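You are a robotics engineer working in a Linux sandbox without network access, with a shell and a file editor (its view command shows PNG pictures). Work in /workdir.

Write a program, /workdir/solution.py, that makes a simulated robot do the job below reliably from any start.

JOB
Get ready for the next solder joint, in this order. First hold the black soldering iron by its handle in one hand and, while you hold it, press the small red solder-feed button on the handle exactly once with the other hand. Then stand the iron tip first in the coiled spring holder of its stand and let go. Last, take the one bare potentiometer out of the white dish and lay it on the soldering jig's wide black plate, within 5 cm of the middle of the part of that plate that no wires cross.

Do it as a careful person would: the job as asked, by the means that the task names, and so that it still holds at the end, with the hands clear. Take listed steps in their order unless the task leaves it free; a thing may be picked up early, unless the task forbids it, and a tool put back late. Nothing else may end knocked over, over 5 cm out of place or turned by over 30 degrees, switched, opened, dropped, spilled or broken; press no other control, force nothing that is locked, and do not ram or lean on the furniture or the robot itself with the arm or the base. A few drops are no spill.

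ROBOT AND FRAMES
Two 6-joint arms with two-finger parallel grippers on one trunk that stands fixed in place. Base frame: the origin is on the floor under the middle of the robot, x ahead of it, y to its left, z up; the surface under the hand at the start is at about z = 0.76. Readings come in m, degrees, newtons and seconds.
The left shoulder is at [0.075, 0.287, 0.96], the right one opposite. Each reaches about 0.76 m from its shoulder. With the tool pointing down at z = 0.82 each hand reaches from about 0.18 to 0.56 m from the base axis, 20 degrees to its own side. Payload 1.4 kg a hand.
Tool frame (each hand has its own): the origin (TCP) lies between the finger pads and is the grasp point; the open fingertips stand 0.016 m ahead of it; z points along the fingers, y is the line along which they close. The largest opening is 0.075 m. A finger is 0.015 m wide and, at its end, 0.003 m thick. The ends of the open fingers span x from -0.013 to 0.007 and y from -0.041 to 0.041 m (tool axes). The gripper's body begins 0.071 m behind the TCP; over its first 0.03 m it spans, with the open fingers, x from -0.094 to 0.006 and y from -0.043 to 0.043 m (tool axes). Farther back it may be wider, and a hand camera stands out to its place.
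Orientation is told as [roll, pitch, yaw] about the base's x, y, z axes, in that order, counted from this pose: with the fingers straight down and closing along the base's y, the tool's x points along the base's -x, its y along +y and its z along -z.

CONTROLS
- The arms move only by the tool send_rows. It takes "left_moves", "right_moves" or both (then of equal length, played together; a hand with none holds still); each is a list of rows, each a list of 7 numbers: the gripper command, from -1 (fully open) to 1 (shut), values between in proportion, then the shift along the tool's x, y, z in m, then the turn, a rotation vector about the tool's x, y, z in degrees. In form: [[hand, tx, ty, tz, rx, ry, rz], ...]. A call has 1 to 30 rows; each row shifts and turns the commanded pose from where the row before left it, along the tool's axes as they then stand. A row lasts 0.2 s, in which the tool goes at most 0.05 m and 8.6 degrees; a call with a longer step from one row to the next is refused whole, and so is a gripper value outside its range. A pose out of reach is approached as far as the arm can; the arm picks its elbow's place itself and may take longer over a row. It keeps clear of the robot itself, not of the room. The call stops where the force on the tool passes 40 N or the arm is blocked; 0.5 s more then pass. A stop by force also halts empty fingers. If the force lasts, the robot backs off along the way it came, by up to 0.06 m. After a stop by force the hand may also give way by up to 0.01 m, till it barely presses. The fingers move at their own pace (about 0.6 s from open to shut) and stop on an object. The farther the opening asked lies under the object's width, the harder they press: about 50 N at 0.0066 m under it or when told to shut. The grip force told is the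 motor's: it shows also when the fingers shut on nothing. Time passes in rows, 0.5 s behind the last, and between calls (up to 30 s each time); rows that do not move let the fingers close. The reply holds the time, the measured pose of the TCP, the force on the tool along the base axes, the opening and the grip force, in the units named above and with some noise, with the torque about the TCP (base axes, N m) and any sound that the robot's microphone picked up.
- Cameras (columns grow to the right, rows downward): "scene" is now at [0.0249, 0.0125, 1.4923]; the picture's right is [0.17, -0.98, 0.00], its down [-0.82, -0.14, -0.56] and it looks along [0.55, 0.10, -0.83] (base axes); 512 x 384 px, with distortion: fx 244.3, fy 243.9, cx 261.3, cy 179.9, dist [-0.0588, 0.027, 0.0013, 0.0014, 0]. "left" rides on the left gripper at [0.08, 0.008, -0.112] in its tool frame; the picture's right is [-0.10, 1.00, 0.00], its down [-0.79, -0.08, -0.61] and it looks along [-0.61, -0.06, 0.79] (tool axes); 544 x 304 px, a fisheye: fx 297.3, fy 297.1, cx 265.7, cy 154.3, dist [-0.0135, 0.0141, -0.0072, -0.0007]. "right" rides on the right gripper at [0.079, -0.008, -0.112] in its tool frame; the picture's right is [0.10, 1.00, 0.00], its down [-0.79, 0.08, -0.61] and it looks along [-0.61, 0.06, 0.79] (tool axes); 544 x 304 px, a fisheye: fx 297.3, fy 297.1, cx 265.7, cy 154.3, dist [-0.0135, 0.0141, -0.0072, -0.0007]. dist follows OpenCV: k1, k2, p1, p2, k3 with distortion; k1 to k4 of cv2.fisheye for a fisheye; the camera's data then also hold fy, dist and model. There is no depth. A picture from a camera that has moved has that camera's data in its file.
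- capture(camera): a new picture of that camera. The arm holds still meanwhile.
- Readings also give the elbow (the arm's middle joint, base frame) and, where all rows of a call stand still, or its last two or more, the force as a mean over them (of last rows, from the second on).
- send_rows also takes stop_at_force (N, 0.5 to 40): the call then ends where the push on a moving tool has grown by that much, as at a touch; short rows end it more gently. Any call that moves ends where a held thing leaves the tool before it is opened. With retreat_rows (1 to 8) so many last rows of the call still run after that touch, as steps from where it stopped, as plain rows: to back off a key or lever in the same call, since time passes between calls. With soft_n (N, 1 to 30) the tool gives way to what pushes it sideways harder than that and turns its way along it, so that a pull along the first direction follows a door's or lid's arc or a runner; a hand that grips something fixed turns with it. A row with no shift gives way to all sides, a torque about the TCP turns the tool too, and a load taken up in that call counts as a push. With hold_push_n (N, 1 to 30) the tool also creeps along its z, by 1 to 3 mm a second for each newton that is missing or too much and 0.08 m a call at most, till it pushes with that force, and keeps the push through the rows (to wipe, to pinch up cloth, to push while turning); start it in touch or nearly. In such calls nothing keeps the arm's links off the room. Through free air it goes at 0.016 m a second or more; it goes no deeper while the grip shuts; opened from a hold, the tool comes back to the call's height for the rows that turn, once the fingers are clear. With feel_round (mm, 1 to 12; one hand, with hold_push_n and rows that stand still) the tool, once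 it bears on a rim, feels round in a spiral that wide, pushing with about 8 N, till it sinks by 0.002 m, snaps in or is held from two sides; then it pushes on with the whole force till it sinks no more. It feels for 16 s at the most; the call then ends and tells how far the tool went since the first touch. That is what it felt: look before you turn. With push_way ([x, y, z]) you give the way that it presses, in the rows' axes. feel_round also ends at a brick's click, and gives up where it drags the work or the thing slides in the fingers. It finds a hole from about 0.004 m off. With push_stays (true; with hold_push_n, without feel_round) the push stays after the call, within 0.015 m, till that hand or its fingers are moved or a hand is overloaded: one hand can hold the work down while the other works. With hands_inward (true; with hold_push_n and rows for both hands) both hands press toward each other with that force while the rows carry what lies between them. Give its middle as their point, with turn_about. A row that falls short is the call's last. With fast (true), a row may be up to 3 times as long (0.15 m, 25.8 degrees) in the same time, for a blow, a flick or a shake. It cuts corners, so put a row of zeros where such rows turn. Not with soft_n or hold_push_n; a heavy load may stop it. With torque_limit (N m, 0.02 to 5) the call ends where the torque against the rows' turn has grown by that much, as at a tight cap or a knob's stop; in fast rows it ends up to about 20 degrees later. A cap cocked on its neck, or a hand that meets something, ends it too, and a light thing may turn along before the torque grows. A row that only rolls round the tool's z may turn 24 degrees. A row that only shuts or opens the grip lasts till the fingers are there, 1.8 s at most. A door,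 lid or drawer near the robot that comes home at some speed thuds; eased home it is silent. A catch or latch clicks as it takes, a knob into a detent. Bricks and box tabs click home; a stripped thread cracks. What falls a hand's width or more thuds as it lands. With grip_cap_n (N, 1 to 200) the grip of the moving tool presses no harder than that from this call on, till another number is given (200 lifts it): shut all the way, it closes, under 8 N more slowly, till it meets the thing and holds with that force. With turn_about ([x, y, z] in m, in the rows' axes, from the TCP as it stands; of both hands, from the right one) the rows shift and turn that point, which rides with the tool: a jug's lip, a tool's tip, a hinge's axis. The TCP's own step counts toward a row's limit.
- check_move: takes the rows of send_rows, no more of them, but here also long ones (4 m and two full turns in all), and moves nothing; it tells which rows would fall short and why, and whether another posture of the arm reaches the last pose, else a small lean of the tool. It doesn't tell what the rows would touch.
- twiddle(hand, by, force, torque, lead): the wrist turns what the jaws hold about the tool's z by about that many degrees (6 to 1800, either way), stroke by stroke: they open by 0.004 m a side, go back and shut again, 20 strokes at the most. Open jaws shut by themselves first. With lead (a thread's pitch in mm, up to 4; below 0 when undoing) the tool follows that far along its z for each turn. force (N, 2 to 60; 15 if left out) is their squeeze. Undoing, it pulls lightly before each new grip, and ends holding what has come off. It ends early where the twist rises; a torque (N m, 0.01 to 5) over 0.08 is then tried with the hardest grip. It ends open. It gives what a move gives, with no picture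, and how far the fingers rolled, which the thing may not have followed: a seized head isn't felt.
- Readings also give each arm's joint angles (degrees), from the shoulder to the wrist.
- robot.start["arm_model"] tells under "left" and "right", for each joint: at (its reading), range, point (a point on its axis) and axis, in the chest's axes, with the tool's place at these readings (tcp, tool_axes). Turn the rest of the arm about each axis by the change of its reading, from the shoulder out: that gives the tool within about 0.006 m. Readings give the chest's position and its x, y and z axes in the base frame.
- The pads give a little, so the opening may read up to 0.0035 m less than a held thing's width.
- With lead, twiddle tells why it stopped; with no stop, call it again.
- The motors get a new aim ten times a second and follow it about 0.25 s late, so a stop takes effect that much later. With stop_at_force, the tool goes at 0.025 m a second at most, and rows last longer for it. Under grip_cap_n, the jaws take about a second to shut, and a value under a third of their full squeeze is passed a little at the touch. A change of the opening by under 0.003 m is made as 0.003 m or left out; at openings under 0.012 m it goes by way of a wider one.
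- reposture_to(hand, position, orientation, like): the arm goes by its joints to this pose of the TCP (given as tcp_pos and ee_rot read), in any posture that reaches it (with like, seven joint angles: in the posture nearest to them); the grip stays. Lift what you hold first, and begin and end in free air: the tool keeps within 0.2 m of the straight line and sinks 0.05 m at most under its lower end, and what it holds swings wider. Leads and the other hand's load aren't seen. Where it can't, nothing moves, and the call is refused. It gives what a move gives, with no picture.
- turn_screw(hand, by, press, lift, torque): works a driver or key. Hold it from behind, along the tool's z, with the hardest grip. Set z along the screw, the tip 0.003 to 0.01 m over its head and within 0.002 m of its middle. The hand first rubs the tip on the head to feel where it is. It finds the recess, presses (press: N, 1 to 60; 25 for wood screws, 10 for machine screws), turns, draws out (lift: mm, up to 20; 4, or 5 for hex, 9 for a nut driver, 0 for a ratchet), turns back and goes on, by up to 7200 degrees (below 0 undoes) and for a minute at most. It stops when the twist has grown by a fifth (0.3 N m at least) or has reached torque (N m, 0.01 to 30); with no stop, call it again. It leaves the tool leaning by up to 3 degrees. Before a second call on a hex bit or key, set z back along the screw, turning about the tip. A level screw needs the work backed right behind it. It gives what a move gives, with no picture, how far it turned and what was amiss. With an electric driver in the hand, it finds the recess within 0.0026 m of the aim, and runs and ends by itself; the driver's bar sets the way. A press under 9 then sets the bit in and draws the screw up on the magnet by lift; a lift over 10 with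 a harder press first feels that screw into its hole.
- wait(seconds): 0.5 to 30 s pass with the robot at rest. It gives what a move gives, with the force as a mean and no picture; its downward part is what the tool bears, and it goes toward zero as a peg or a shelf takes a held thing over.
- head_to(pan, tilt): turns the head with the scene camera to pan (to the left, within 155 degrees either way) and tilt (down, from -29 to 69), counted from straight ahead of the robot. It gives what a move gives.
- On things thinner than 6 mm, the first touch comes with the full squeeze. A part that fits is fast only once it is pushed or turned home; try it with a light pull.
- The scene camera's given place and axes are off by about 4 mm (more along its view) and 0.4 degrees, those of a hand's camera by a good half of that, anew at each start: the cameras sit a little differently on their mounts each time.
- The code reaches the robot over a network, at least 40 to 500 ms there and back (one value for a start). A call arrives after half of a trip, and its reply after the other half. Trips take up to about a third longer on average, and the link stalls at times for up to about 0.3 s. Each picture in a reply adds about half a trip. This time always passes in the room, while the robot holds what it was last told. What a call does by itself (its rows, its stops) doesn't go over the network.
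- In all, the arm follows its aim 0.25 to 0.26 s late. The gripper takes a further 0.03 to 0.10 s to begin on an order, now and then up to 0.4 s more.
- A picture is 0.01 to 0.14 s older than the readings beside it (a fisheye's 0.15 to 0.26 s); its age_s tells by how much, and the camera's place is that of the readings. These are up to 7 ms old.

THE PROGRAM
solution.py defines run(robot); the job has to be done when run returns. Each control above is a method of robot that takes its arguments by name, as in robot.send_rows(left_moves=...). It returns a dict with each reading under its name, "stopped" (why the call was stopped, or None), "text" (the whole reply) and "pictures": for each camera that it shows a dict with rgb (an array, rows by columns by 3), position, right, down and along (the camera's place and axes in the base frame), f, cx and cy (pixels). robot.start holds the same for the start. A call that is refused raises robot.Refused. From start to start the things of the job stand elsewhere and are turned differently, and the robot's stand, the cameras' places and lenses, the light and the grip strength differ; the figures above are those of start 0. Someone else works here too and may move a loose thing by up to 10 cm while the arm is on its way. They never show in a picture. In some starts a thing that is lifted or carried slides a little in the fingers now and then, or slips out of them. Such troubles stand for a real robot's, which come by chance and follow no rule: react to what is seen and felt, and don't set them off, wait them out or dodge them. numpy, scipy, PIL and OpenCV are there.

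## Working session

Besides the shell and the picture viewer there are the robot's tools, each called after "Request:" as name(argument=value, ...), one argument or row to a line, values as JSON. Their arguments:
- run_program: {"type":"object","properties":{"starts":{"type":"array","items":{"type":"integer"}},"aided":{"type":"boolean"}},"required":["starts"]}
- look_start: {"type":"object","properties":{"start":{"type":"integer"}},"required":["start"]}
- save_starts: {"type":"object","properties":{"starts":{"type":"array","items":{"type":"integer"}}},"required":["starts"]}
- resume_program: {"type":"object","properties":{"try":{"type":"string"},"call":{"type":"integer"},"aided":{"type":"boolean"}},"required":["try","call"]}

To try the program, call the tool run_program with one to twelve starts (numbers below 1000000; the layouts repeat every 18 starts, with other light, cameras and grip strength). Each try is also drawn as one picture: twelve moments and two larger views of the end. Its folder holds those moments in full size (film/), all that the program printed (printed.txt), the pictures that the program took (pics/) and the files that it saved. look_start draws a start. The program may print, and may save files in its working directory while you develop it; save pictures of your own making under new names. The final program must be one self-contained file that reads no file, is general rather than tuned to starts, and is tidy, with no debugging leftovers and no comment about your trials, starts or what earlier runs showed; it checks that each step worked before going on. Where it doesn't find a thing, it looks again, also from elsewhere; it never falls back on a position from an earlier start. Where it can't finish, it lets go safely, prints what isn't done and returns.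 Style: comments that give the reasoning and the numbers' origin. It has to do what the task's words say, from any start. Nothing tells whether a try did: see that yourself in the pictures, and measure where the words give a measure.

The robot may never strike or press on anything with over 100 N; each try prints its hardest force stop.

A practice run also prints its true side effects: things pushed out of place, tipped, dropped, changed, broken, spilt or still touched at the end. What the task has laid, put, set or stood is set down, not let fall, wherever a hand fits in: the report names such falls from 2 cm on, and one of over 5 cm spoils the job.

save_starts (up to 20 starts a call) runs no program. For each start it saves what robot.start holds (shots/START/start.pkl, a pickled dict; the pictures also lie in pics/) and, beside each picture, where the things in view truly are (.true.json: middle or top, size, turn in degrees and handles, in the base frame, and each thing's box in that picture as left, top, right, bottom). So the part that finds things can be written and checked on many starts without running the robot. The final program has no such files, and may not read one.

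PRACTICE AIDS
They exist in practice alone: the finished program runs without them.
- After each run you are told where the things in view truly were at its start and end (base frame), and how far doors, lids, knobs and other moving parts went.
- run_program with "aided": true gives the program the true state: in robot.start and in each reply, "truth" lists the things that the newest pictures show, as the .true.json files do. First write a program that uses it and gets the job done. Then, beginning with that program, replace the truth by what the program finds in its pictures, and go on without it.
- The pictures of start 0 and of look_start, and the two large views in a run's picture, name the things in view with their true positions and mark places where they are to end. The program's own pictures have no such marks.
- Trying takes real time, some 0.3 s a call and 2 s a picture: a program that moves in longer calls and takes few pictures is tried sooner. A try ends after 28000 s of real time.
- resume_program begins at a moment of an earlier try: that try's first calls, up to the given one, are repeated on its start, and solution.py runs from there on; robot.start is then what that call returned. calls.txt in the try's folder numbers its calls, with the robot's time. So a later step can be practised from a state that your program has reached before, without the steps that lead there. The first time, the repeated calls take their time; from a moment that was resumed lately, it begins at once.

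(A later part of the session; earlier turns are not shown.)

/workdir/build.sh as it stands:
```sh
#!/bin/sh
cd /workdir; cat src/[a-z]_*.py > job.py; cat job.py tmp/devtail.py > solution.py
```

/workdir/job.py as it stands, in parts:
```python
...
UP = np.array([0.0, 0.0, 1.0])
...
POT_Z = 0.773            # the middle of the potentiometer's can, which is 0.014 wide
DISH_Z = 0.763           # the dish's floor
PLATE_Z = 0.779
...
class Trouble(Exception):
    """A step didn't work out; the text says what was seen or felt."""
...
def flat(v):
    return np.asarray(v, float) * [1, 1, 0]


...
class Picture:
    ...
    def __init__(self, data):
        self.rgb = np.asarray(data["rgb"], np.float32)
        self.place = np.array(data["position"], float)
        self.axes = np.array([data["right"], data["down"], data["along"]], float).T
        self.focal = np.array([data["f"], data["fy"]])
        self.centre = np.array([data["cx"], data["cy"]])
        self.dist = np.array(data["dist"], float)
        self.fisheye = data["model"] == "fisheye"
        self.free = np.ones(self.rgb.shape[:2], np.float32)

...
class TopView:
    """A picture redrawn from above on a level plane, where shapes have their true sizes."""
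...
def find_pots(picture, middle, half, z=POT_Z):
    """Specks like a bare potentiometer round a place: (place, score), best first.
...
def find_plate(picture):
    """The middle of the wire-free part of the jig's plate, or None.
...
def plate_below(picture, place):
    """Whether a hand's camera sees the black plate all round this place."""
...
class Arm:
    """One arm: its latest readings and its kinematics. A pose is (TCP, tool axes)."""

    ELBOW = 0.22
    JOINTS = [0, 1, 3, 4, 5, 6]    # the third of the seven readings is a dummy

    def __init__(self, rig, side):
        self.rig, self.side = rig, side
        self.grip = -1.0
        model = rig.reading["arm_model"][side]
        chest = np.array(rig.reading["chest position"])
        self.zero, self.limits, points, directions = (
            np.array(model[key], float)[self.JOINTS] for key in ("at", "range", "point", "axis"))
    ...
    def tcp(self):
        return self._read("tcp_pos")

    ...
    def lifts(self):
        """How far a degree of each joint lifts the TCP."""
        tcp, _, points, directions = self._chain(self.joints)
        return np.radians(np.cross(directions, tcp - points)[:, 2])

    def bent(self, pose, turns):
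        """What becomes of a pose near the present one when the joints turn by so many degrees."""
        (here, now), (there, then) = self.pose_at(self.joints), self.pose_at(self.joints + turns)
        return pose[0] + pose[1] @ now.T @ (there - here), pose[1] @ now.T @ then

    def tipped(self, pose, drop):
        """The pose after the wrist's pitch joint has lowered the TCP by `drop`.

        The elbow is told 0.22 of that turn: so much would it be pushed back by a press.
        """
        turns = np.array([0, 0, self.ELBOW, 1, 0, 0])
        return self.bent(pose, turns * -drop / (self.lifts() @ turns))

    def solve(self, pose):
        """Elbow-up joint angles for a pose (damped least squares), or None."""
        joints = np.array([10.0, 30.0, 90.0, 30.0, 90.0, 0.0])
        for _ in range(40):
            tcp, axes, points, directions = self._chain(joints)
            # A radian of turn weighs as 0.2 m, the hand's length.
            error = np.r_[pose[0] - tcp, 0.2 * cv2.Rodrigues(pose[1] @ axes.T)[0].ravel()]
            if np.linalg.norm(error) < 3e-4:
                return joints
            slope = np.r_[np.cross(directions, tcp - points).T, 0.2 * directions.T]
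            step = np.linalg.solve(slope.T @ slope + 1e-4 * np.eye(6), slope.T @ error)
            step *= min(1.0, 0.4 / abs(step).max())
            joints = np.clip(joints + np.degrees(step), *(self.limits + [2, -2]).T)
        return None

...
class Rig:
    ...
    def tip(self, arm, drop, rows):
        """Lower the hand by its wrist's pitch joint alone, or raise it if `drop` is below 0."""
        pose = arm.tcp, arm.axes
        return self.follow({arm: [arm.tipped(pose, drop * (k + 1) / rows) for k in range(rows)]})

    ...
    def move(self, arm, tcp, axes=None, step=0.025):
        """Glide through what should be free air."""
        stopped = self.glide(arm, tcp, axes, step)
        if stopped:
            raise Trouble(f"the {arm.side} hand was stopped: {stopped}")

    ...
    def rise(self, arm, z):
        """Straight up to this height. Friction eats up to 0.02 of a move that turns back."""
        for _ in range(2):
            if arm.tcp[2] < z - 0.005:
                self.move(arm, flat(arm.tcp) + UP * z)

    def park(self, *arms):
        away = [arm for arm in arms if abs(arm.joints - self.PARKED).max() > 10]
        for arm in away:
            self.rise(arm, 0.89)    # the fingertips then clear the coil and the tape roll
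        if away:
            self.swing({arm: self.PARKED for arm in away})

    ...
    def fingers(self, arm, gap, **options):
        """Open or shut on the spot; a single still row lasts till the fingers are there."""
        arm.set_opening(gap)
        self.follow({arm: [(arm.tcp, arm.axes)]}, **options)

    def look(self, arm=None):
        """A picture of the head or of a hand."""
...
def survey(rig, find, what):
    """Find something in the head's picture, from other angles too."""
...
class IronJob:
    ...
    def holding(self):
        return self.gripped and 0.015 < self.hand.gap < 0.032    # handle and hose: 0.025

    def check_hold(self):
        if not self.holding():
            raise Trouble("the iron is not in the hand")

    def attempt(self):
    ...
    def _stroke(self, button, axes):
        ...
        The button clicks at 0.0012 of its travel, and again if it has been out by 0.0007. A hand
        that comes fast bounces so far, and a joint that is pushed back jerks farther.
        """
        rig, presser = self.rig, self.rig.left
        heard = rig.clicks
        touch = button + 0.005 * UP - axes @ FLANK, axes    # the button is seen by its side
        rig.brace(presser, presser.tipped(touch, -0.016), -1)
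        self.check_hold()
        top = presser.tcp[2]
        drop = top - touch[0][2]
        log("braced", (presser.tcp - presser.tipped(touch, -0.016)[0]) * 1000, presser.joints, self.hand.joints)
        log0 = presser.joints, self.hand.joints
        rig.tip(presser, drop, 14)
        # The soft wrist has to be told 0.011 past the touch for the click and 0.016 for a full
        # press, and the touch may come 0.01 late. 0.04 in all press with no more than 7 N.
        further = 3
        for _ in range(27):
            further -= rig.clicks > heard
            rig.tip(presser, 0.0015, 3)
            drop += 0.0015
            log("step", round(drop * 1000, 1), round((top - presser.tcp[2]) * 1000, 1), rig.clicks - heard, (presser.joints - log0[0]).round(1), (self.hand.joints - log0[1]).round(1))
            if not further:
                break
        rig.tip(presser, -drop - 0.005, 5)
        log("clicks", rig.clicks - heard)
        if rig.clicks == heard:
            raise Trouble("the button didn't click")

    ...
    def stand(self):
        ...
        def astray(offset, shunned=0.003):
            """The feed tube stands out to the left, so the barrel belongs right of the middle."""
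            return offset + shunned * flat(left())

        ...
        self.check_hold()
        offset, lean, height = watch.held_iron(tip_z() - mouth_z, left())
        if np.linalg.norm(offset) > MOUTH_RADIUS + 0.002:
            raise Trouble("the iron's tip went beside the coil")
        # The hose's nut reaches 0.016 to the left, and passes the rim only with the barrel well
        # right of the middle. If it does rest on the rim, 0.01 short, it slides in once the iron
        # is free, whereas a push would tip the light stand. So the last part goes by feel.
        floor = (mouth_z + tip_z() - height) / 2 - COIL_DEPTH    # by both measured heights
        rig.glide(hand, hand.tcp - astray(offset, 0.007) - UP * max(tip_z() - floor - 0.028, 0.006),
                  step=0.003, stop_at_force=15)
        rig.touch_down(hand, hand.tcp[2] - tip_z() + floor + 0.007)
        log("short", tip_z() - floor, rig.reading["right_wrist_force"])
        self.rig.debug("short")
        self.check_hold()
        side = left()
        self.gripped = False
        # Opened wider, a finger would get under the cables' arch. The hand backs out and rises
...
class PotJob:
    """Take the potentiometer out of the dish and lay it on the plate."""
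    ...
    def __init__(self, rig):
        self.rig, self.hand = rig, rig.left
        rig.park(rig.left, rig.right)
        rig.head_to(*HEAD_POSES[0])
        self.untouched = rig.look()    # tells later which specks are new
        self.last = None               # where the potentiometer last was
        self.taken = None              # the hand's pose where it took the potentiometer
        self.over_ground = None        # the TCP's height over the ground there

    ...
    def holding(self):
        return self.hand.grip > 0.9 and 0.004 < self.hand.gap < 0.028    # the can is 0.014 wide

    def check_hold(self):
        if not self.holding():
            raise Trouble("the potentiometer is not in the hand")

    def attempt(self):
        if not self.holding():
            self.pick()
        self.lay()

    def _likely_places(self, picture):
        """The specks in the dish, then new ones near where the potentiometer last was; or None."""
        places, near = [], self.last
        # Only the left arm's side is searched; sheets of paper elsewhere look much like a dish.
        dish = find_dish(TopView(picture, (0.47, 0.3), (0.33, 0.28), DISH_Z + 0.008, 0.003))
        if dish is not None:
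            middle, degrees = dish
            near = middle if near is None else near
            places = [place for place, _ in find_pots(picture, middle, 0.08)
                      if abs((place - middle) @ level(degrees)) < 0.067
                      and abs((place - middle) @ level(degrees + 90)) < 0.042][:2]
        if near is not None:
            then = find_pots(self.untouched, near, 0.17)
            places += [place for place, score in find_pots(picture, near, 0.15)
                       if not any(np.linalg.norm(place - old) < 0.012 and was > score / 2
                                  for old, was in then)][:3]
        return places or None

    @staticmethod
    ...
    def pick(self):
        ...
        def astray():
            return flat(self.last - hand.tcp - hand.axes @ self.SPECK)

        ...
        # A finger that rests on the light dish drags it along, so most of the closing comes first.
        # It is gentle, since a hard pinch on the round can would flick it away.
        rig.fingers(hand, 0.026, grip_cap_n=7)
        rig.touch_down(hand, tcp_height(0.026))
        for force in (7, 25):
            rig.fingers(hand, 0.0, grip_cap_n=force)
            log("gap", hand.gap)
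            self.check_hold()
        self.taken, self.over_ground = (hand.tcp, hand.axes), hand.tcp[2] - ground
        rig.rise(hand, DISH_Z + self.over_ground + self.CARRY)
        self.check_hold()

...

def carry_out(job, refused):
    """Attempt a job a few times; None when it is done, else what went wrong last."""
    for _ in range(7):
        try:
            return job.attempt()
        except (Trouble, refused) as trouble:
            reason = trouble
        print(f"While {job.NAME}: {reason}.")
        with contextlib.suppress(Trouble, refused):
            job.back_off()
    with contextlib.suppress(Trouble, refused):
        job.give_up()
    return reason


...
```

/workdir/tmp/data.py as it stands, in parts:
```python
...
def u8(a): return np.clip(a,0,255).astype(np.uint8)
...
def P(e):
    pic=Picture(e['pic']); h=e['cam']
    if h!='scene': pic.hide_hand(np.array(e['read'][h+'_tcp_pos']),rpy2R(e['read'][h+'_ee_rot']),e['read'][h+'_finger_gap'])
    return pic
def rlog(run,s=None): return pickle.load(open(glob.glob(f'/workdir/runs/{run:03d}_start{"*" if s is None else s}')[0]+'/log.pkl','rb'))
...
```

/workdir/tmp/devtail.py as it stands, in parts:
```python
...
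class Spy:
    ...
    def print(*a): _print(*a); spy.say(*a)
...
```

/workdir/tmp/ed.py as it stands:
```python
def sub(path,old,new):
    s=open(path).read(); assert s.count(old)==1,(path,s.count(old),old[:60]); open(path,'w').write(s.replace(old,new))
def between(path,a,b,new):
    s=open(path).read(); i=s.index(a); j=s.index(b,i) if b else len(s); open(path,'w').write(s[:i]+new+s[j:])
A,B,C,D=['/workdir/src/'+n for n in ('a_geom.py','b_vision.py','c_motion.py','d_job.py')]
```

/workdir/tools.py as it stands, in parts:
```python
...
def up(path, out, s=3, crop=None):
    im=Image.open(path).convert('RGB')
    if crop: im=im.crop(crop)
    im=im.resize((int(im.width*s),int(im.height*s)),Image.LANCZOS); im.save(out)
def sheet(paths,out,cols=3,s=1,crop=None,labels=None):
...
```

```bash
cd /workdir; for s in 36 39 41 44 57 60 64 67 70 76; do echo == $s; sed -n '/upright/,/stands/p' runs/039_start$s/dev.txt | tail -n +2 | sed 's/\[c[0-9]* p[0-9]* t[0-9.]*\] //; s/match.*//' | tail -9 | grep -v 'stands\|backed' | cut -c1-170; done
```

```text
== 36
   true  [-0.2191 -1.7114  0.    ] [-1.4856  2.4959  0.    ] 0.02604
measure [5.1 3.5 0. ] [-3.9  3.3  0. ] -0.01388 
   true  [2.061  2.5316 0.    ] [-2.2817  1.665   0.    ] -0.01575
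creep [17.4 15.7 13.  10.4  8.1  6.3  3.9  1.7 -0.6 -2.  -3.3 -5.8 -6.8 -7. ]
short 0.0003258 [-1.5, -0.8, 2.3]
   true  [-3.205   4.4738  0.    ] [-4.4117  2.3071  0.    ] -0.06624
opened {'soldering iron': [0.578, -0.11, 0.887], 'spring holder': [0.564, -0.116, 0.777], 'tip sponge': [0.536, -0.067, 0.769], 'iron stand': [0.563, -0.095, 0.804]}
== 39
   true  [-5.1822 -0.7419  0.    ] [2.7023 0.3663 0.    ] 0.02469
measure [4.1 3.4 0. ] [-0.4 -0.5  0. ] -0.01385 
   true  [0.2464 2.6392 0.    ] [1.2501 0.3013 0.    ] -0.01719
creep [16.5 14.3 13.4 10.9  8.6  6.4  3.3  2.3  0.7 -1.8 -5.  -5.6 -5.8]
short 0.001315 [0.1, -0.5, 1.6]
   true  [-2.2635  3.9867  0.    ] [-0.4611  1.4206  0.    ] -0.06707
opened {'soldering iron': [0.579, -0.163, 0.887], 'spring holder': [0.564, -0.166, 0.777], 'tip sponge': [0.536, -0.117, 0.769], 'iron stand': [0.563, -0.145, 0.804]}
== 41
   true  [-3.5216  3.1535  0.    ] [-1.0978  0.3794  0.    ] 0.05413
measure [4.2 5.8 0. ] [-5.2 -1.   0. ] -0.02554 
   true  [4.4068 2.2373 0.    ] [-2.1434  0.6995  0.    ] -0.02969
creep [19.2 17.7 16.1 13.7 11.8  9.5  6.6  5.6  4.4 -0.1 -1.4 -2.7 -3.  -2.9]
short 0.004175 [0.1, 0.4, 2.3]
   true  [-2.6163  1.9951  0.    ] [-2.5779  0.3251  0.    ] -0.06655
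opened {'soldering iron': [0.677, -0.158, 0.886], 'spring holder': [0.664, -0.166, 0.777], 'tip sponge': [0.636, -0.117, 0.769], 'iron stand': [0.663, -0.145, 0.804]}
== 44
   true  [-7.4087  5.2877  0.    ] [-0.999  -0.5684  0.    ] 0.04924
measure [-0.5  5.1  0. ] [-1.1 -2.2  0. ] -0.0276 
   true  [-2.4317  2.2051  0.    ] [-1.9242 -0.3259  0.    ] -0.0286
creep [16.6 14.1 12.2  9.6  7.9  5.4  3.2  0.6 -1.8 -3.9 -5.4 -6.5 -6.6]
short 0.000533 [-0.8, 0.9, 3.3]
   true  [-2.0112  2.8617  0.    ] [-2.8291 -0.0916  0.    ] -0.06642
opened {'soldering iron': [0.579, -0.21, 0.886], 'spring holder': [0.564, -0.216, 0.777], 'tip sponge': [0.536, -0.167, 0.769], 'iron stand': [0.563, -0.195, 0.804]}
== 57
   true  [-1.7214 -4.7225  0.    ] [2.1361 2.8349 0.    ] 0.02356
measure [2.4 3.8 0. ] [-0.  -0.4  0. ] -0.01326 
   true  [ 2.2138 -0.5814  0.    ] [0.7276 2.7056 0.    ] -0.0163
creep [17.4 15.2 12.8 11.   8.6  6.   4.3  1.7 -0.7 -3.3 -4.9 -6.6 -7.1 -7.2]
short -5.112e-05 [-2.6, -0.1, 3.8]
   true  [-0.7602  5.0532  0.    ] [0.2594 2.3736 0.    ] -0.06623
opened {'soldering iron': [0.579, -0.162, 0.887], 'spring holder': [0.564, -0.166, 0.777], 'tip sponge': [0.536, -0.118, 0.769], 'iron stand': [0.563, -0.145, 0.804]}
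== 60
   true  [1.328  5.1141 0.    ] [ 1.3135 -3.1876  0.    ] 0.01732
measure [0.5 8.5 0. ] [ 0.4 -7.5  0. ] -0.02108 
   true  [2.7305 2.5428 0.    ] [ 0.9989 -3.6759  0.    ] -0.02653
creep [17.1 14.8 12.7  9.9  7.4  6.6  6.3]
short 0.01336 [-1.6, 0.6, 4.0]
   true  [-0.1496  2.2043  0.    ] [ 1.3292 -4.1135  0.    ] -0.05546
opened {'soldering iron': [0.53, -0.215, 0.886], 'spring holder': [0.514, -0.216, 0.777], 'tip sponge': [0.486, -0.167, 0.769], 'iron stand': [0.513, -0.195, 0.804]}
== 64
   true  [-5.0376  5.2744  0.    ] [ 2.9567 -4.1802  0.    ] 0.02245
measure [-0.8  4.2  0. ] [ 4.5 -7.5  0. ] -0.03241 
   true  [0.4594 0.3303 0.    ] [ 2.4907 -3.5214  0.    ] -0.03268
creep [16.4 14.2 13.2 10.4  7.6  6.2  6.1  5.8]
short 0.01292 [0.4, 0.1, 3.9]
   true  [0.1013 2.9037 0.    ] [ 1.7599 -4.3583  0.    ] -0.0554
opened {'soldering iron': [0.53, -0.167, 0.886], 'spring holder': [0.514, -0.166, 0.777], 'tip sponge': [0.486, -0.118, 0.769], 'iron stand': [0.513, -0.145, 0.804]}
== 67
   true  [-7.1451  0.9526  0.    ] [1.1833 0.2329 0.    ] 0.01581
measure [1.6 5.  0. ] [ 2.6 -2.1  0. ] -0.01845 
   true  [-0.1399  4.6592  0.    ] [ 0.4511 -0.7848  0.    ] -0.02799
creep [16.6 14.8 11.5 10.5  8.7  7.2  3.5  1.3  0.9  0.8]
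short 0.007927 [-1.5, -0.2, 2.4]
   true  [0.7653 4.2285 0.    ] [-1.4926  0.3053  0.    ] -0.06674
opened {'soldering iron': [0.478, -0.164, 0.887], 'spring holder': [0.464, -0.166, 0.777], 'tip sponge': [0.436, -0.117, 0.769], 'iron stand': [0.462, -0.145, 0.804]}
== 70
   true  [-1.5485 -4.1944  0.    ] [4.85   0.8103 0.    ] 0.02065
measure [-1.2  4.7  0. ] [ 4.4 -3.5  0. ] -0.02911 
   true  [-0.158  -1.4334  0.    ] [5.5546 0.0956 0.    ] -0.03124
creep [16.9 13.8 11.9 10.2  7.9  6.7  6.5]
short 0.01348 [-1.9, -0.6, 2.9]
   true  [-0.7451  2.2661  0.    ] [ 5.3564 -0.4391  0.    ] -0.05516
opened {'soldering iron': [0.635, -0.124, 0.887], 'spring holder': [0.619, -0.131, 0.778], 'tip sponge': [0.593, -0.082, 0.77], 'iron stand': [0.618, -0.11, 0.805]}
== 76
   true  [-2.872  -3.1664  0.    ] [-1.0121  0.3714  0.    ] 0.02313
measure [ 3.7 -2.4  0. ] [-3.7  1.8  0. ] -0.02459 
   true  [-0.1353 -1.0875  0.    ] [-1.3901 -0.077   0.    ] -0.02275
creep [18.2 14.8 12.8 11.3  8.2  6.6  4.3  2.  -0.2 -1.9 -4.6 -7.  -8.8 -9.9]
short -0.002876 [0.8, -0.4, 1.2]
   true  [-5.9136  6.2709  0.    ] [-1.7906 -0.5197  0.    ] -0.06661
opened {'soldering iron': [0.629, -0.163, 0.887], 'spring holder': [0.614, -0.166, 0.777], 'tip sponge': [0.586, -0.118, 0.769], 'iron stand': [0.613, -0.145, 0.804]}
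```

```bash
cd /workdir; python3 - <<'EOF'
import sys; sys.path.insert(0,'tmp')
from ed import *
between(C,'    def tipped(self, pose, drop):','    def solve(self, pose):','''    def tipped(self, pose, drop):
        """The pose after the wrist's pitch joint alone has lowered the TCP by `drop`."""
        return self.bent(pose, [0, 0, 0, -drop / self.lifts()[3], 0, 0])

''')
sub(C,'    ELBOW = 0.22\n','')
between(D,'''        top = presser.tcp[2]
        drop = top - touch[0][2]
''','''        rig.tip(presser, -drop - 0.005, 5)''','''        top = presser.tcp[2]
        drop = top - touch[0][2] - 0.005    # the touch may come so much early
        log("braced", (presser.tcp - presser.tipped(touch, -0.016)[0]) * 1000, presser.joints, self.hand.joints)
        rig.tip(presser, drop, 10)
        # The soft wrist has to be told 0.011 past the touch for the click and five steps more for
        # a full press, and the touch may come 0.01 late. All 30 steps press with under 10 N.
        further = 5
        for _ in range(30):
            further -= rig.clicks > heard
            rig.tip(presser, 0.0015, 3)
            drop += 0.0015
            if not further:
                break
        log("drop", drop)
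''')
sub(D,'astray(offset, 0.007)','astray(offset, 0.009)')
sub(D,'''        if near is not None:
            then = find_pots(self.untouched, near, 0.17)
            places += [place for place, score in find_pots(picture, near, 0.15)
                       if not any(np.linalg.norm(place - old) < 0.012 and was > score / 2
                                  for old, was in then)][:3]
        return places or None
''','''        if near is not None:
            places += self._new_specks(picture, near, 0.15, POT_Z)[:3]
        return places or None
''')
sub(D,'''    def _likely_places(self, picture):''','''    def _new_specks(self, picture, near, half, z):
        """The specks that the head sees round a place, but for those that were there at first."""
        then = find_pots(self.untouched, near, half + 0.02, z)
        return [place for place, score in find_pots(picture, near, half, z)
                if not any(np.linalg.norm(place - old) < 0.012 and was > score / 2
                           for old, was in then)]

    def _likely_places(self, picture):''')
between(D,'''        self.taken, self.over_ground = (hand.tcp, hand.axes), hand.tcp[2] - ground''','''def carry_out(job, refused):''','''        self.taken, self.over_ground = self.taken or (hand.tcp, hand.axes), hand.tcp[2] - ground

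    def _wait_aside(self):
        """Hold the potentiometer over the place where it first lay, clear of the plate's view."""
        rig, hand = self.rig, self.hand
        rig.rise(hand, DISH_Z + self.over_ground + self.CARRY)
        if np.linalg.norm(flat(hand.tcp - self.taken[0])) > 0.05:
            rig.move(hand, flat(self.taken[0]) + UP * hand.tcp[2], self.taken[1], 0.015)
        self.check_hold()

    def _set_down(self, height):
        """Let go with the TCP just over this height, at which the fingertips would touch.

        Fingertips that bear on the light jig, or open on it, jolt its loose parts out. So they
        stop 0.006 short: the height is true to 0.005.
        """
        rig, hand = self.rig, self.hand
        for _ in range(3):    # friction eats up to 0.01 of the first move
            if hand.tcp[2] > height + 0.008:
                rig.move(hand, flat(hand.tcp) + UP * (height + 0.006), step=0.004)
                log("lowered", (hand.tcp[2] - height) * 1000)
        self.check_hold()
        self.last = hand.tcp
        # Wide enough for the fingers to pass it when the wrist swings aside on the way up.
        rig.fingers(hand, 0.045)
        rig.park(hand)

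    def lay(self):
        rig, hand = self.rig, self.hand
        self._wait_aside()
        goal = survey(rig, find_plate, "the jig's plate")
        axes = self.axes(goal, (0.015, 0.05))
        rig.move(hand, flat(goal) + UP * (DISH_Z + self.over_ground + self.CARRY), axes, 0.015)
        self.check_hold()
        log("over plate", goal, hand.tcp, hand.gap)
        if not plate_below(rig.look(hand), hand.tcp + hand.axes @ self.SPECK):
            raise Trouble("the jig's plate is no longer where it was")
        self._set_down(PLATE_Z + self.over_ground)

        def laid(picture):
            """Within 0.04 of the middle: that leaves 0.01 for the error of both places."""
            middle = find_plate(picture)
            if middle is None:
                return None
            log("laid", middle, self._new_specks(picture, middle, 0.04, PLATE_Z + 0.008))
            return self._new_specks(picture, middle, 0.04, PLATE_Z + 0.008) or None

        survey(rig, laid, "the potentiometer in the middle of the plate")

    def back_off(self):
        """After trouble: an empty hand goes out of the head's view, ready for another attempt."""
        rig, hand = self.rig, self.hand
        if self.holding():
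            return
        if hand.grip > 0.9:
            self.last = hand.tcp
        rig.fingers(hand, 0.04)
        rig.park(hand)

    def give_up(self):
        """Put the potentiometer back where it lay."""
        if self.holding():
            self._wait_aside()
            self._set_down(self.taken[0][2])


''')
sub(D,"        self.taken = None              # the hand's pose where it took the potentiometer\n        self.over_ground = None        # the TCP's height over the ground there","        self.taken = None              # the hand's pose where it first took the potentiometer\n        self.over_ground = None        # the TCP's height over the held one's underside")
EOF
./build.sh; cat > tmp/laid.py <<'EOF'
import sys; sys.path.insert(0,'/workdir/tmp')
from data import *
import job; job.log=lambda *a:None
for run,ss in ((36,range(54,66)),(38,range(66,78))):
  for s in ss:
    M=rlog(run,s); sc=[i for i,e in enumerate(M) if e['cam']=='scene']
    pj=PotJob.__new__(PotJob); pj.untouched=P(M[sc[0]]); out=[]
    for i in (sc[-3],sc[-2],sc[-1]):
        p=P(M[i]); m=find_plate(p)
        if m is None: out.append(None); continue
        new=pj._new_specks(p,m,0.04,PLATE_Z+.008); allp=find_pots(p,m,0.04,PLATE_Z+.008)
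        out.append([(((q-m)[:2]*1000).round().tolist(),round(float(v),2)) for q,v in allp if any((q==n).all() for n in new)])
    print(run,s,out)
EOF
python3 tmp/laid.py
```

```text
36 54 [[], [], [([14.0, -6.0], 0.72)]]
36 55 [[], [], [([12.0, -15.0], 0.37)]]
36 56 [[], [], [([7.0, -7.0], 0.27)]]
36 57 [[], [], [([12.0, 7.0], 0.6)]]
36 58 [[], [], [([-0.0, -25.0], 0.27)]]
36 59 [[], [], [([16.0, -2.0], 0.55)]]
36 60 [[], [], [([14.0, 5.0], 0.42)]]
36 61 [[], [], [([6.0, 9.0], 0.59)]]
36 62 [[], [], [([0.0, -13.0], 0.57)]]Traceback (most recent call last):
  File "/workdir/tmp/laid.py", line 6, in <module>
    M=rlog(run,s); sc=[i for i,e in enumerate(M) if e['cam']=='scene']
  File "/workdir/tmp/data.py", line 24, in rlog
    def rlog(run,s=None): return pickle.load(open(glob.glob(f'/workdir/runs/{run:03d}_start{"*" if s is None else s}')[0]+'/log.pkl','rb'))
                                             ~~~~^^^^^^^^^^^^^^^^^^^^^^^^^^^^^^^^^^^^^^^^^^^^^^^^^^^^^^^^^^^^^^^^^^^^^^^^^^^^^^^^^^^^^^^^^
FileNotFoundError: [Errno 2] No such file or directory: '/workdir/runs/036_start63/log.pkl'
```

```bash
cd /workdir; sed -i 's/^    M=rlog(run,s); sc=/    if not glob.glob(f"\/workdir\/runs\/0{run}_start{s}\/log.pkl"): continue\n    M=rlog(run,s); sc=/' tmp/laid.py; python3 tmp/laid.py | tail -14; python3 -c "import solution"; grep -n "def _stroke" -A32 src/d_job.py; cp solution.py tmp/old/solution_040.py
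```

```text
36 62 [[], [], [([0.0, -13.0], 0.57)]]
36 64 [[], [], [([8.0, -13.0], 0.43)]]
36 65 [[], [], [([11.0, 0.0], 0.58)]]
38 66 [[], [], [([-1.0, 2.0], 0.67)]]
38 68 [[], [], [([3.0, -4.0], 0.53)]]
38 69 [[], [], []]
38 70 [[], [], [([8.0, 10.0], 0.59)]]
38 71 [[], [], [([17.0, -0.0], 0.58)]]
38 72 [[], [], [([11.0, 5.0], 0.57)]]
38 73 [[], [], [([11.0, -10.0], 0.5)]]
38 74 [[], [], [([3.0, -12.0], 0.45)]]
38 75 [[], [], [([18.0, 1.0], 0.5)]]
38 76 [[], [], [([2.0, -28.0], 0.37)]]
38 77 [[], [], [([16.0, 5.0], 0.58)]]
278:    def _stroke(self, button, axes):
279-        """One press, made slowly and by the wrist's pitch joint alone, with the others braced.
280-
281-        The button clicks at 0.0012 of its travel, and again if it has been out by 0.0007. A hand
282-        that comes fast bounces so far, and a joint that is pushed back jerks farther.
283-        """
284-        rig, presser = self.rig, self.rig.left
285-        heard = rig.clicks
286-        touch = button + 0.005 * UP - axes @ FLANK, axes    # the button is seen by its side
287-        rig.brace(presser, presser.tipped(touch, -0.016), -1)
288-        self.check_hold()
289-        top = presser.tcp[2]
290-        drop = top - touch[0][2] - 0.005    # the touch may come so much early
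291-        log("braced", (presser.tcp - presser.tipped(touch, -0.016)[0]) * 1000, presser.joints, self.hand.joints)
292-        rig.tip(presser, drop, 10)
293-        # The soft wrist has to be told 0.011 past the touch for the click and five steps more for
294-        # a full press, and the touch may come 0.01 late. All 30 steps press with under 10 N.
295-        further = 5
296-        for _ in range(30):
297-            further -= rig.clicks > heard
298-            rig.tip(presser, 0.0015, 3)
299-            drop += 0.0015
300-            if not further:
301-                break
302-        log("drop", drop)
303-        rig.tip(presser, -drop - 0.005, 5)
304-        log("clicks", rig.clicks - heard)
305-        if rig.clicks == heard:
306-            raise Trouble("the button didn't click")
307-
308-    def _withdraw_left(self):
309-        left = self.rig.left
310-        if abs(left.joints - self.rig.PARKED).max() > 10:
```

```bash
cd /workdir; grep -h laid runs/036_start*/dev.txt runs/038_start*/dev.txt runs/039_start*/dev.txt | sed 's/array//g; s/np.float32//g; s/\[c[0-9]* p[0-9]* t[0-9.]*\] //' | cut -c1-170; python3 - <<'EOF'
import sys; sys.path.insert(0,'/workdir/tmp')
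from data import *
import job; job.log=lambda *a:None
ims=[]
for run,s in ((38,69),(36,56),(36,58),(38,76)):
    M=rlog(run,s); sc=[i for i,e in enumerate(M) if e['cam']=='scene']
    m=find_plate(P(M[sc[-1]]))
    for i in (sc[0],sc[-1]):
        p=P(M[i]); print(run,s,i,[(((q-m)[:2]*1000).round().tolist(),round(float(v),2)) for q,v in find_pots(p,m,0.06,PLATE_Z+.008)])
        ims.append(u8(TopView(p,m,0.08,PLATE_Z+.008,0.0005).rgb[::-1,::-1]*1.5))
sheet(ims,'/workdir/tmp/a.png',4,1,None,[str(i) for i in range(len(ims))])
EOF
```

```text
laid [0.385 0.1   0.779] [(([0.3988, 0.0943, 0.787 ]), (0.7181593))]
laid [ 0.293 -0.008  0.779] [(([ 0.3047, -0.0226,  0.787 ]), (0.3701265))]
laid [ 0.3372 -0.0002  0.779 ] [(([ 0.3545, -0.0263,  0.787 ]), (0.26635423)), (([ 0.3444, -0.0067,  0.787 ]), (0.2654273))]
laid [0.385 0.044 0.779] [(([0.3968, 0.0506, 0.787 ]), (0.5984839)), (([0.4101, 0.0158, 0.787 ]), (0.2764779))]
laid [0.434 0.04  0.779] [(([0.4335, 0.0155, 0.787 ]), (0.26831663))]
laid [0.4932 0.0478 0.779 ] [(([0.5093, 0.0455, 0.787 ]), (0.5549255)), (([0.5101, 0.0218, 0.787 ]), (0.21379162))]
laid [ 0.3403 -0.0001  0.779 ] [(([0.3541, 0.0046, 0.787 ]), (0.4245826))]
laid [0.4382 0.0957 0.779 ] [(([0.4445, 0.1048, 0.787 ]), (0.592991)), (([0.4597, 0.0619, 0.787 ]), (0.2815606))]
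laid [ 0.3922 -0.0006  0.779 ] [(([ 0.3927, -0.0131,  0.787 ]), (0.57368505))]
laid [0.392 0.052 0.779] [(([0.4051, 0.0584, 0.787 ]), (0.63724345)), (([0.4133, 0.0257, 0.787 ]), (0.28371254))]
laid [0.3403 0.0439 0.779 ] [(([0.3483, 0.0312, 0.787 ]), (0.42743194))]
laid [0.338 0.144 0.779] [(([0.3495, 0.1442, 0.787 ]), (0.5840461))]
laid [0.3403 0.0959 0.779 ] [(([0.3389, 0.0974, 0.787 ]), (0.6675291)), (([0.3611, 0.0635, 0.787 ]), (0.2880085))]
laid [0.28  0.06  0.779] [(([0.269 , 0.0571, 0.787 ]), (0.4888904)), (([0.3018, 0.0296, 0.787 ]), (0.26125374))]
laid [0.4392 0.0955 0.779 ] [(([0.4419, 0.0913, 0.787 ]), (0.52703595)), (([0.4592, 0.0647, 0.787 ]), (0.19129804))]
laid [0.391 0.096 0.779] [(([0.4041, 0.0747, 0.787 ]), (0.6055092))]
laid [0.442 0.096 0.779] [(([0.45  , 0.1055, 0.787 ]), (0.5946606)), (([0.4631, 0.0681, 0.787 ]), (0.39624006))]
laid [0.341 0.    0.779] [(([ 0.3576, -0.0002,  0.787 ]), (0.5781063))]
laid [0.385 0.096 0.779] [(([0.3961, 0.1007, 0.787 ]), (0.5702418)), (([0.4081, 0.0648, 0.787 ]), (0.36199486))]
laid [0.292 0.    0.779] [(([ 0.3027, -0.0103,  0.787 ]), (0.5025747))]
laid [ 0.3353 -0.008   0.779 ] [(([ 0.3384, -0.0202,  0.787 ]), (0.44639084)), (([ 0.361 , -0.0377,  0.787 ]), (0.19230458))]
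laid [0.392 0.048 0.779] [(([0.4104, 0.0491, 0.787 ]), (0.49681067)), (([0.4141, 0.0221, 0.787 ]), (0.24301451))]
laid [0.434 0.044 0.779] [(([0.436 , 0.0162, 0.787 ]), (0.36793682))]
laid [0.487 0.052 0.779] [(([0.5026, 0.0567, 0.787 ]), (0.5808444)), (([0.5087, 0.0255, 0.787 ]), (0.1553263))]
laid [0.398 0.092 0.779] [(([0.4166, 0.0918, 0.787 ]), (0.66457283))]
laid [0.3852 0.0438 0.779 ] [(([0.3911, 0.037 , 0.787 ]), (0.5180332)), (([0.409 , 0.0132, 0.787 ]), (0.20885712))]
laid [0.4863 0.0522 0.779 ] [(([0.4972, 0.0566, 0.787 ]), (0.5762149))]
laid [ 0.376 -0.004  0.779] [(([ 0.3719, -0.0106,  0.787 ]), (0.42158213)), (([ 0.4   , -0.0297,  0.787 ]), (0.3148551))]
laid [0.386 0.048 0.779] [(([0.3961, 0.0527, 0.787 ]), (0.3708394)), (([0.4119, 0.0182, 0.787 ]), (0.36070117))]
laid [ 0.335 -0.004  0.779] [(([0.3487, 0.0083, 0.787 ]), (0.6659702)), (([ 0.3602, -0.0326,  0.787 ]), (0.38999927))]
laid [0.3403 0.0439 0.779 ] [(([0.348 , 0.0296, 0.787 ]), (0.5308169))]
laid [0.277 0.06  0.779] [(([0.2673, 0.0575, 0.787 ]), (0.6979625)), (([0.3024, 0.0294, 0.787 ]), (0.24869123))]
laid [0.4422 0.1037 0.779 ] [(([0.4528, 0.1045, 0.787 ]), (0.669225))]
laid [0.469 0.06  0.779] [(([0.4809, 0.0548, 0.787 ]), (0.5390296))]
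laid [0.436 0.044 0.779] [(([0.4372, 0.0231, 0.787 ]), (0.5538858))]
38 69 0 [([21.0, -28.0], 0.39), ([-17.0, -52.0], 0.34), ([17.0, -56.0], 0.23)]
38 69 62 [([13.0, -21.0], 0.61), ([-24.0, -55.0], 0.27)]
36 56 0 [([23.0, -30.0], 0.38), ([-7.0, -54.0], 0.16)]
36 56 73 [([17.0, -26.0], 0.27), ([7.0, -7.0], 0.27), ([-9.0, -55.0], 0.22)]
36 58 0 [([24.0, -52.0], 0.25), ([-12.0, -50.0], 0.15), ([23.0, -24.0], 0.14)]
36 58 59 [([-0.0, -25.0], 0.27), ([25.0, -54.0], 0.18)]
38 76 0 [([22.0, -29.0], 0.25)]
38 76 70 [([2.0, -28.0], 0.37)]
```

View /workdir/tmp/a.png

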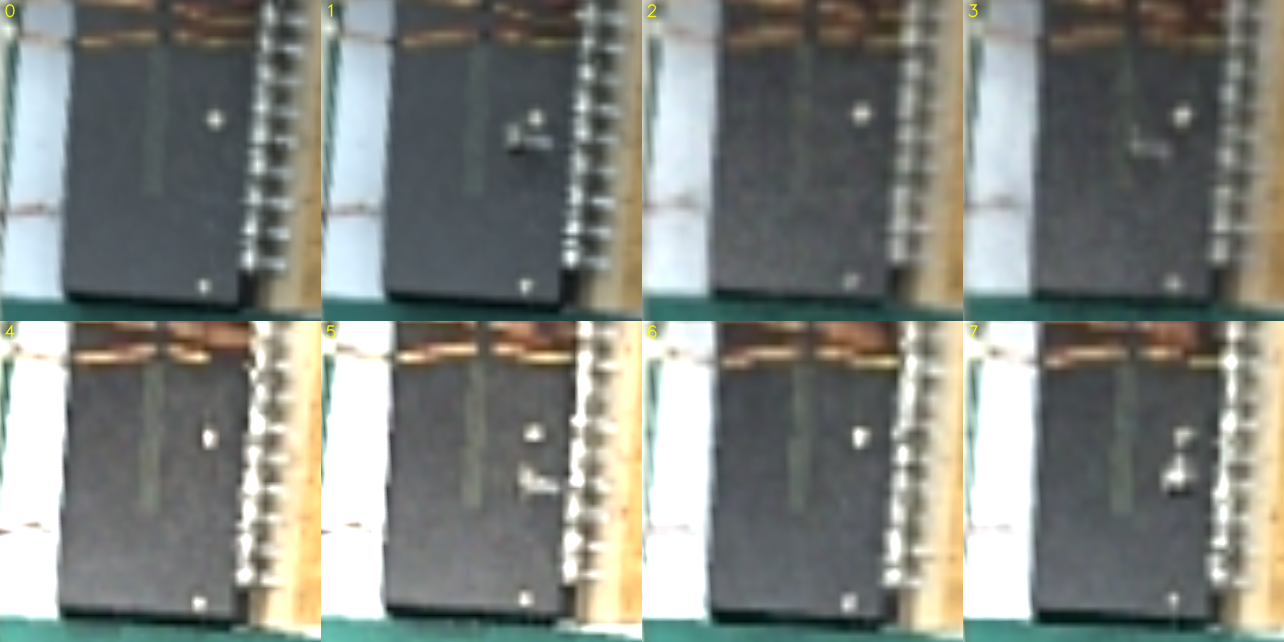

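```bash
cd /workdir; python3 - <<'EOF'
import sys; sys.path.insert(0,'tmp')
from ed import *
between(D,'    def _new_specks(self, picture, near, half, z):','    def _likely_places(self, picture):','''    def _new_specks(self, picture, near, half, z, apart):
        """The specks that the head sees round a place, `apart` from those that were there at first."""
        then = find_pots(self.untouched, near, half + 0.02, z)
        return [place for place, score in find_pots(picture, near, half, z)
                if not any(np.linalg.norm(place - old) < apart and was > score / 2
                           for old, was in then)]

''')
sub(D,'self._new_specks(picture, near, 0.15, POT_Z)[:3]','self._new_specks(picture, near, 0.15, POT_Z, 0.012)[:3]')
between(D,'''            """Within 0.04 of the middle''','''        survey(rig, laid,''','''            """Within 0.04 of the middle, which leaves 0.01 for errors. A screw's head shines there
            too, and the two make one speck if they are close."""
            middle = find_plate(picture)
            if middle is None:
                return None
            log("laid", middle, self._new_specks(picture, middle, 0.04, PLATE_Z + 0.008, 0.005))
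            return self._new_specks(picture, middle, 0.04, PLATE_Z + 0.008, 0.005) or None

''')
EOF
./build.sh; sed -i 's/PLATE_Z+.008); allp/PLATE_Z+.008,0.005); allp/' tmp/laid.py; python3 tmp/laid.py; python3 -c "import solution"; cp solution.py tmp/old/solution_040.py
```

```text
36 54 [[], [], [([14.0, -6.0], 0.72)]]
36 55 [[], [], [([12.0, -15.0], 0.37)]]
36 56 [[], [], [([17.0, -26.0], 0.27), ([7.0, -7.0], 0.27)]]
36 57 [[], [], [([12.0, 7.0], 0.6)]]
36 58 [[], [], [([-0.0, -25.0], 0.27)]]
36 59 [[], [], [([16.0, -2.0], 0.55)]]
36 60 [[], [], [([14.0, 5.0], 0.42)]]
36 61 [[], [], [([6.0, 9.0], 0.59)]]
36 62 [[], [], [([0.0, -13.0], 0.57)]]
36 64 [[], [], [([8.0, -13.0], 0.43)]]
36 65 [[], [], [([11.0, 0.0], 0.58)]]
38 66 [[], [], [([-1.0, 2.0], 0.67)]]
38 68 [[], [], [([3.0, -4.0], 0.53)]]
38 69 [[], [], [([13.0, -21.0], 0.61)]]
38 70 [[], [], [([8.0, 10.0], 0.59)]]
38 71 [[], [], [([17.0, -0.0], 0.58)]]
38 72 [[], [], [([11.0, 5.0], 0.57)]]
38 73 [[], [], [([11.0, -10.0], 0.5)]]
38 74 [[], [], [([3.0, -12.0], 0.45)]]
38 75 [[], [], [([18.0, 1.0], 0.5)]]
38 76 [[], [], [([2.0, -28.0], 0.37)]]
38 77 [[], [], [([16.0, 5.0], 0.58)]]
```

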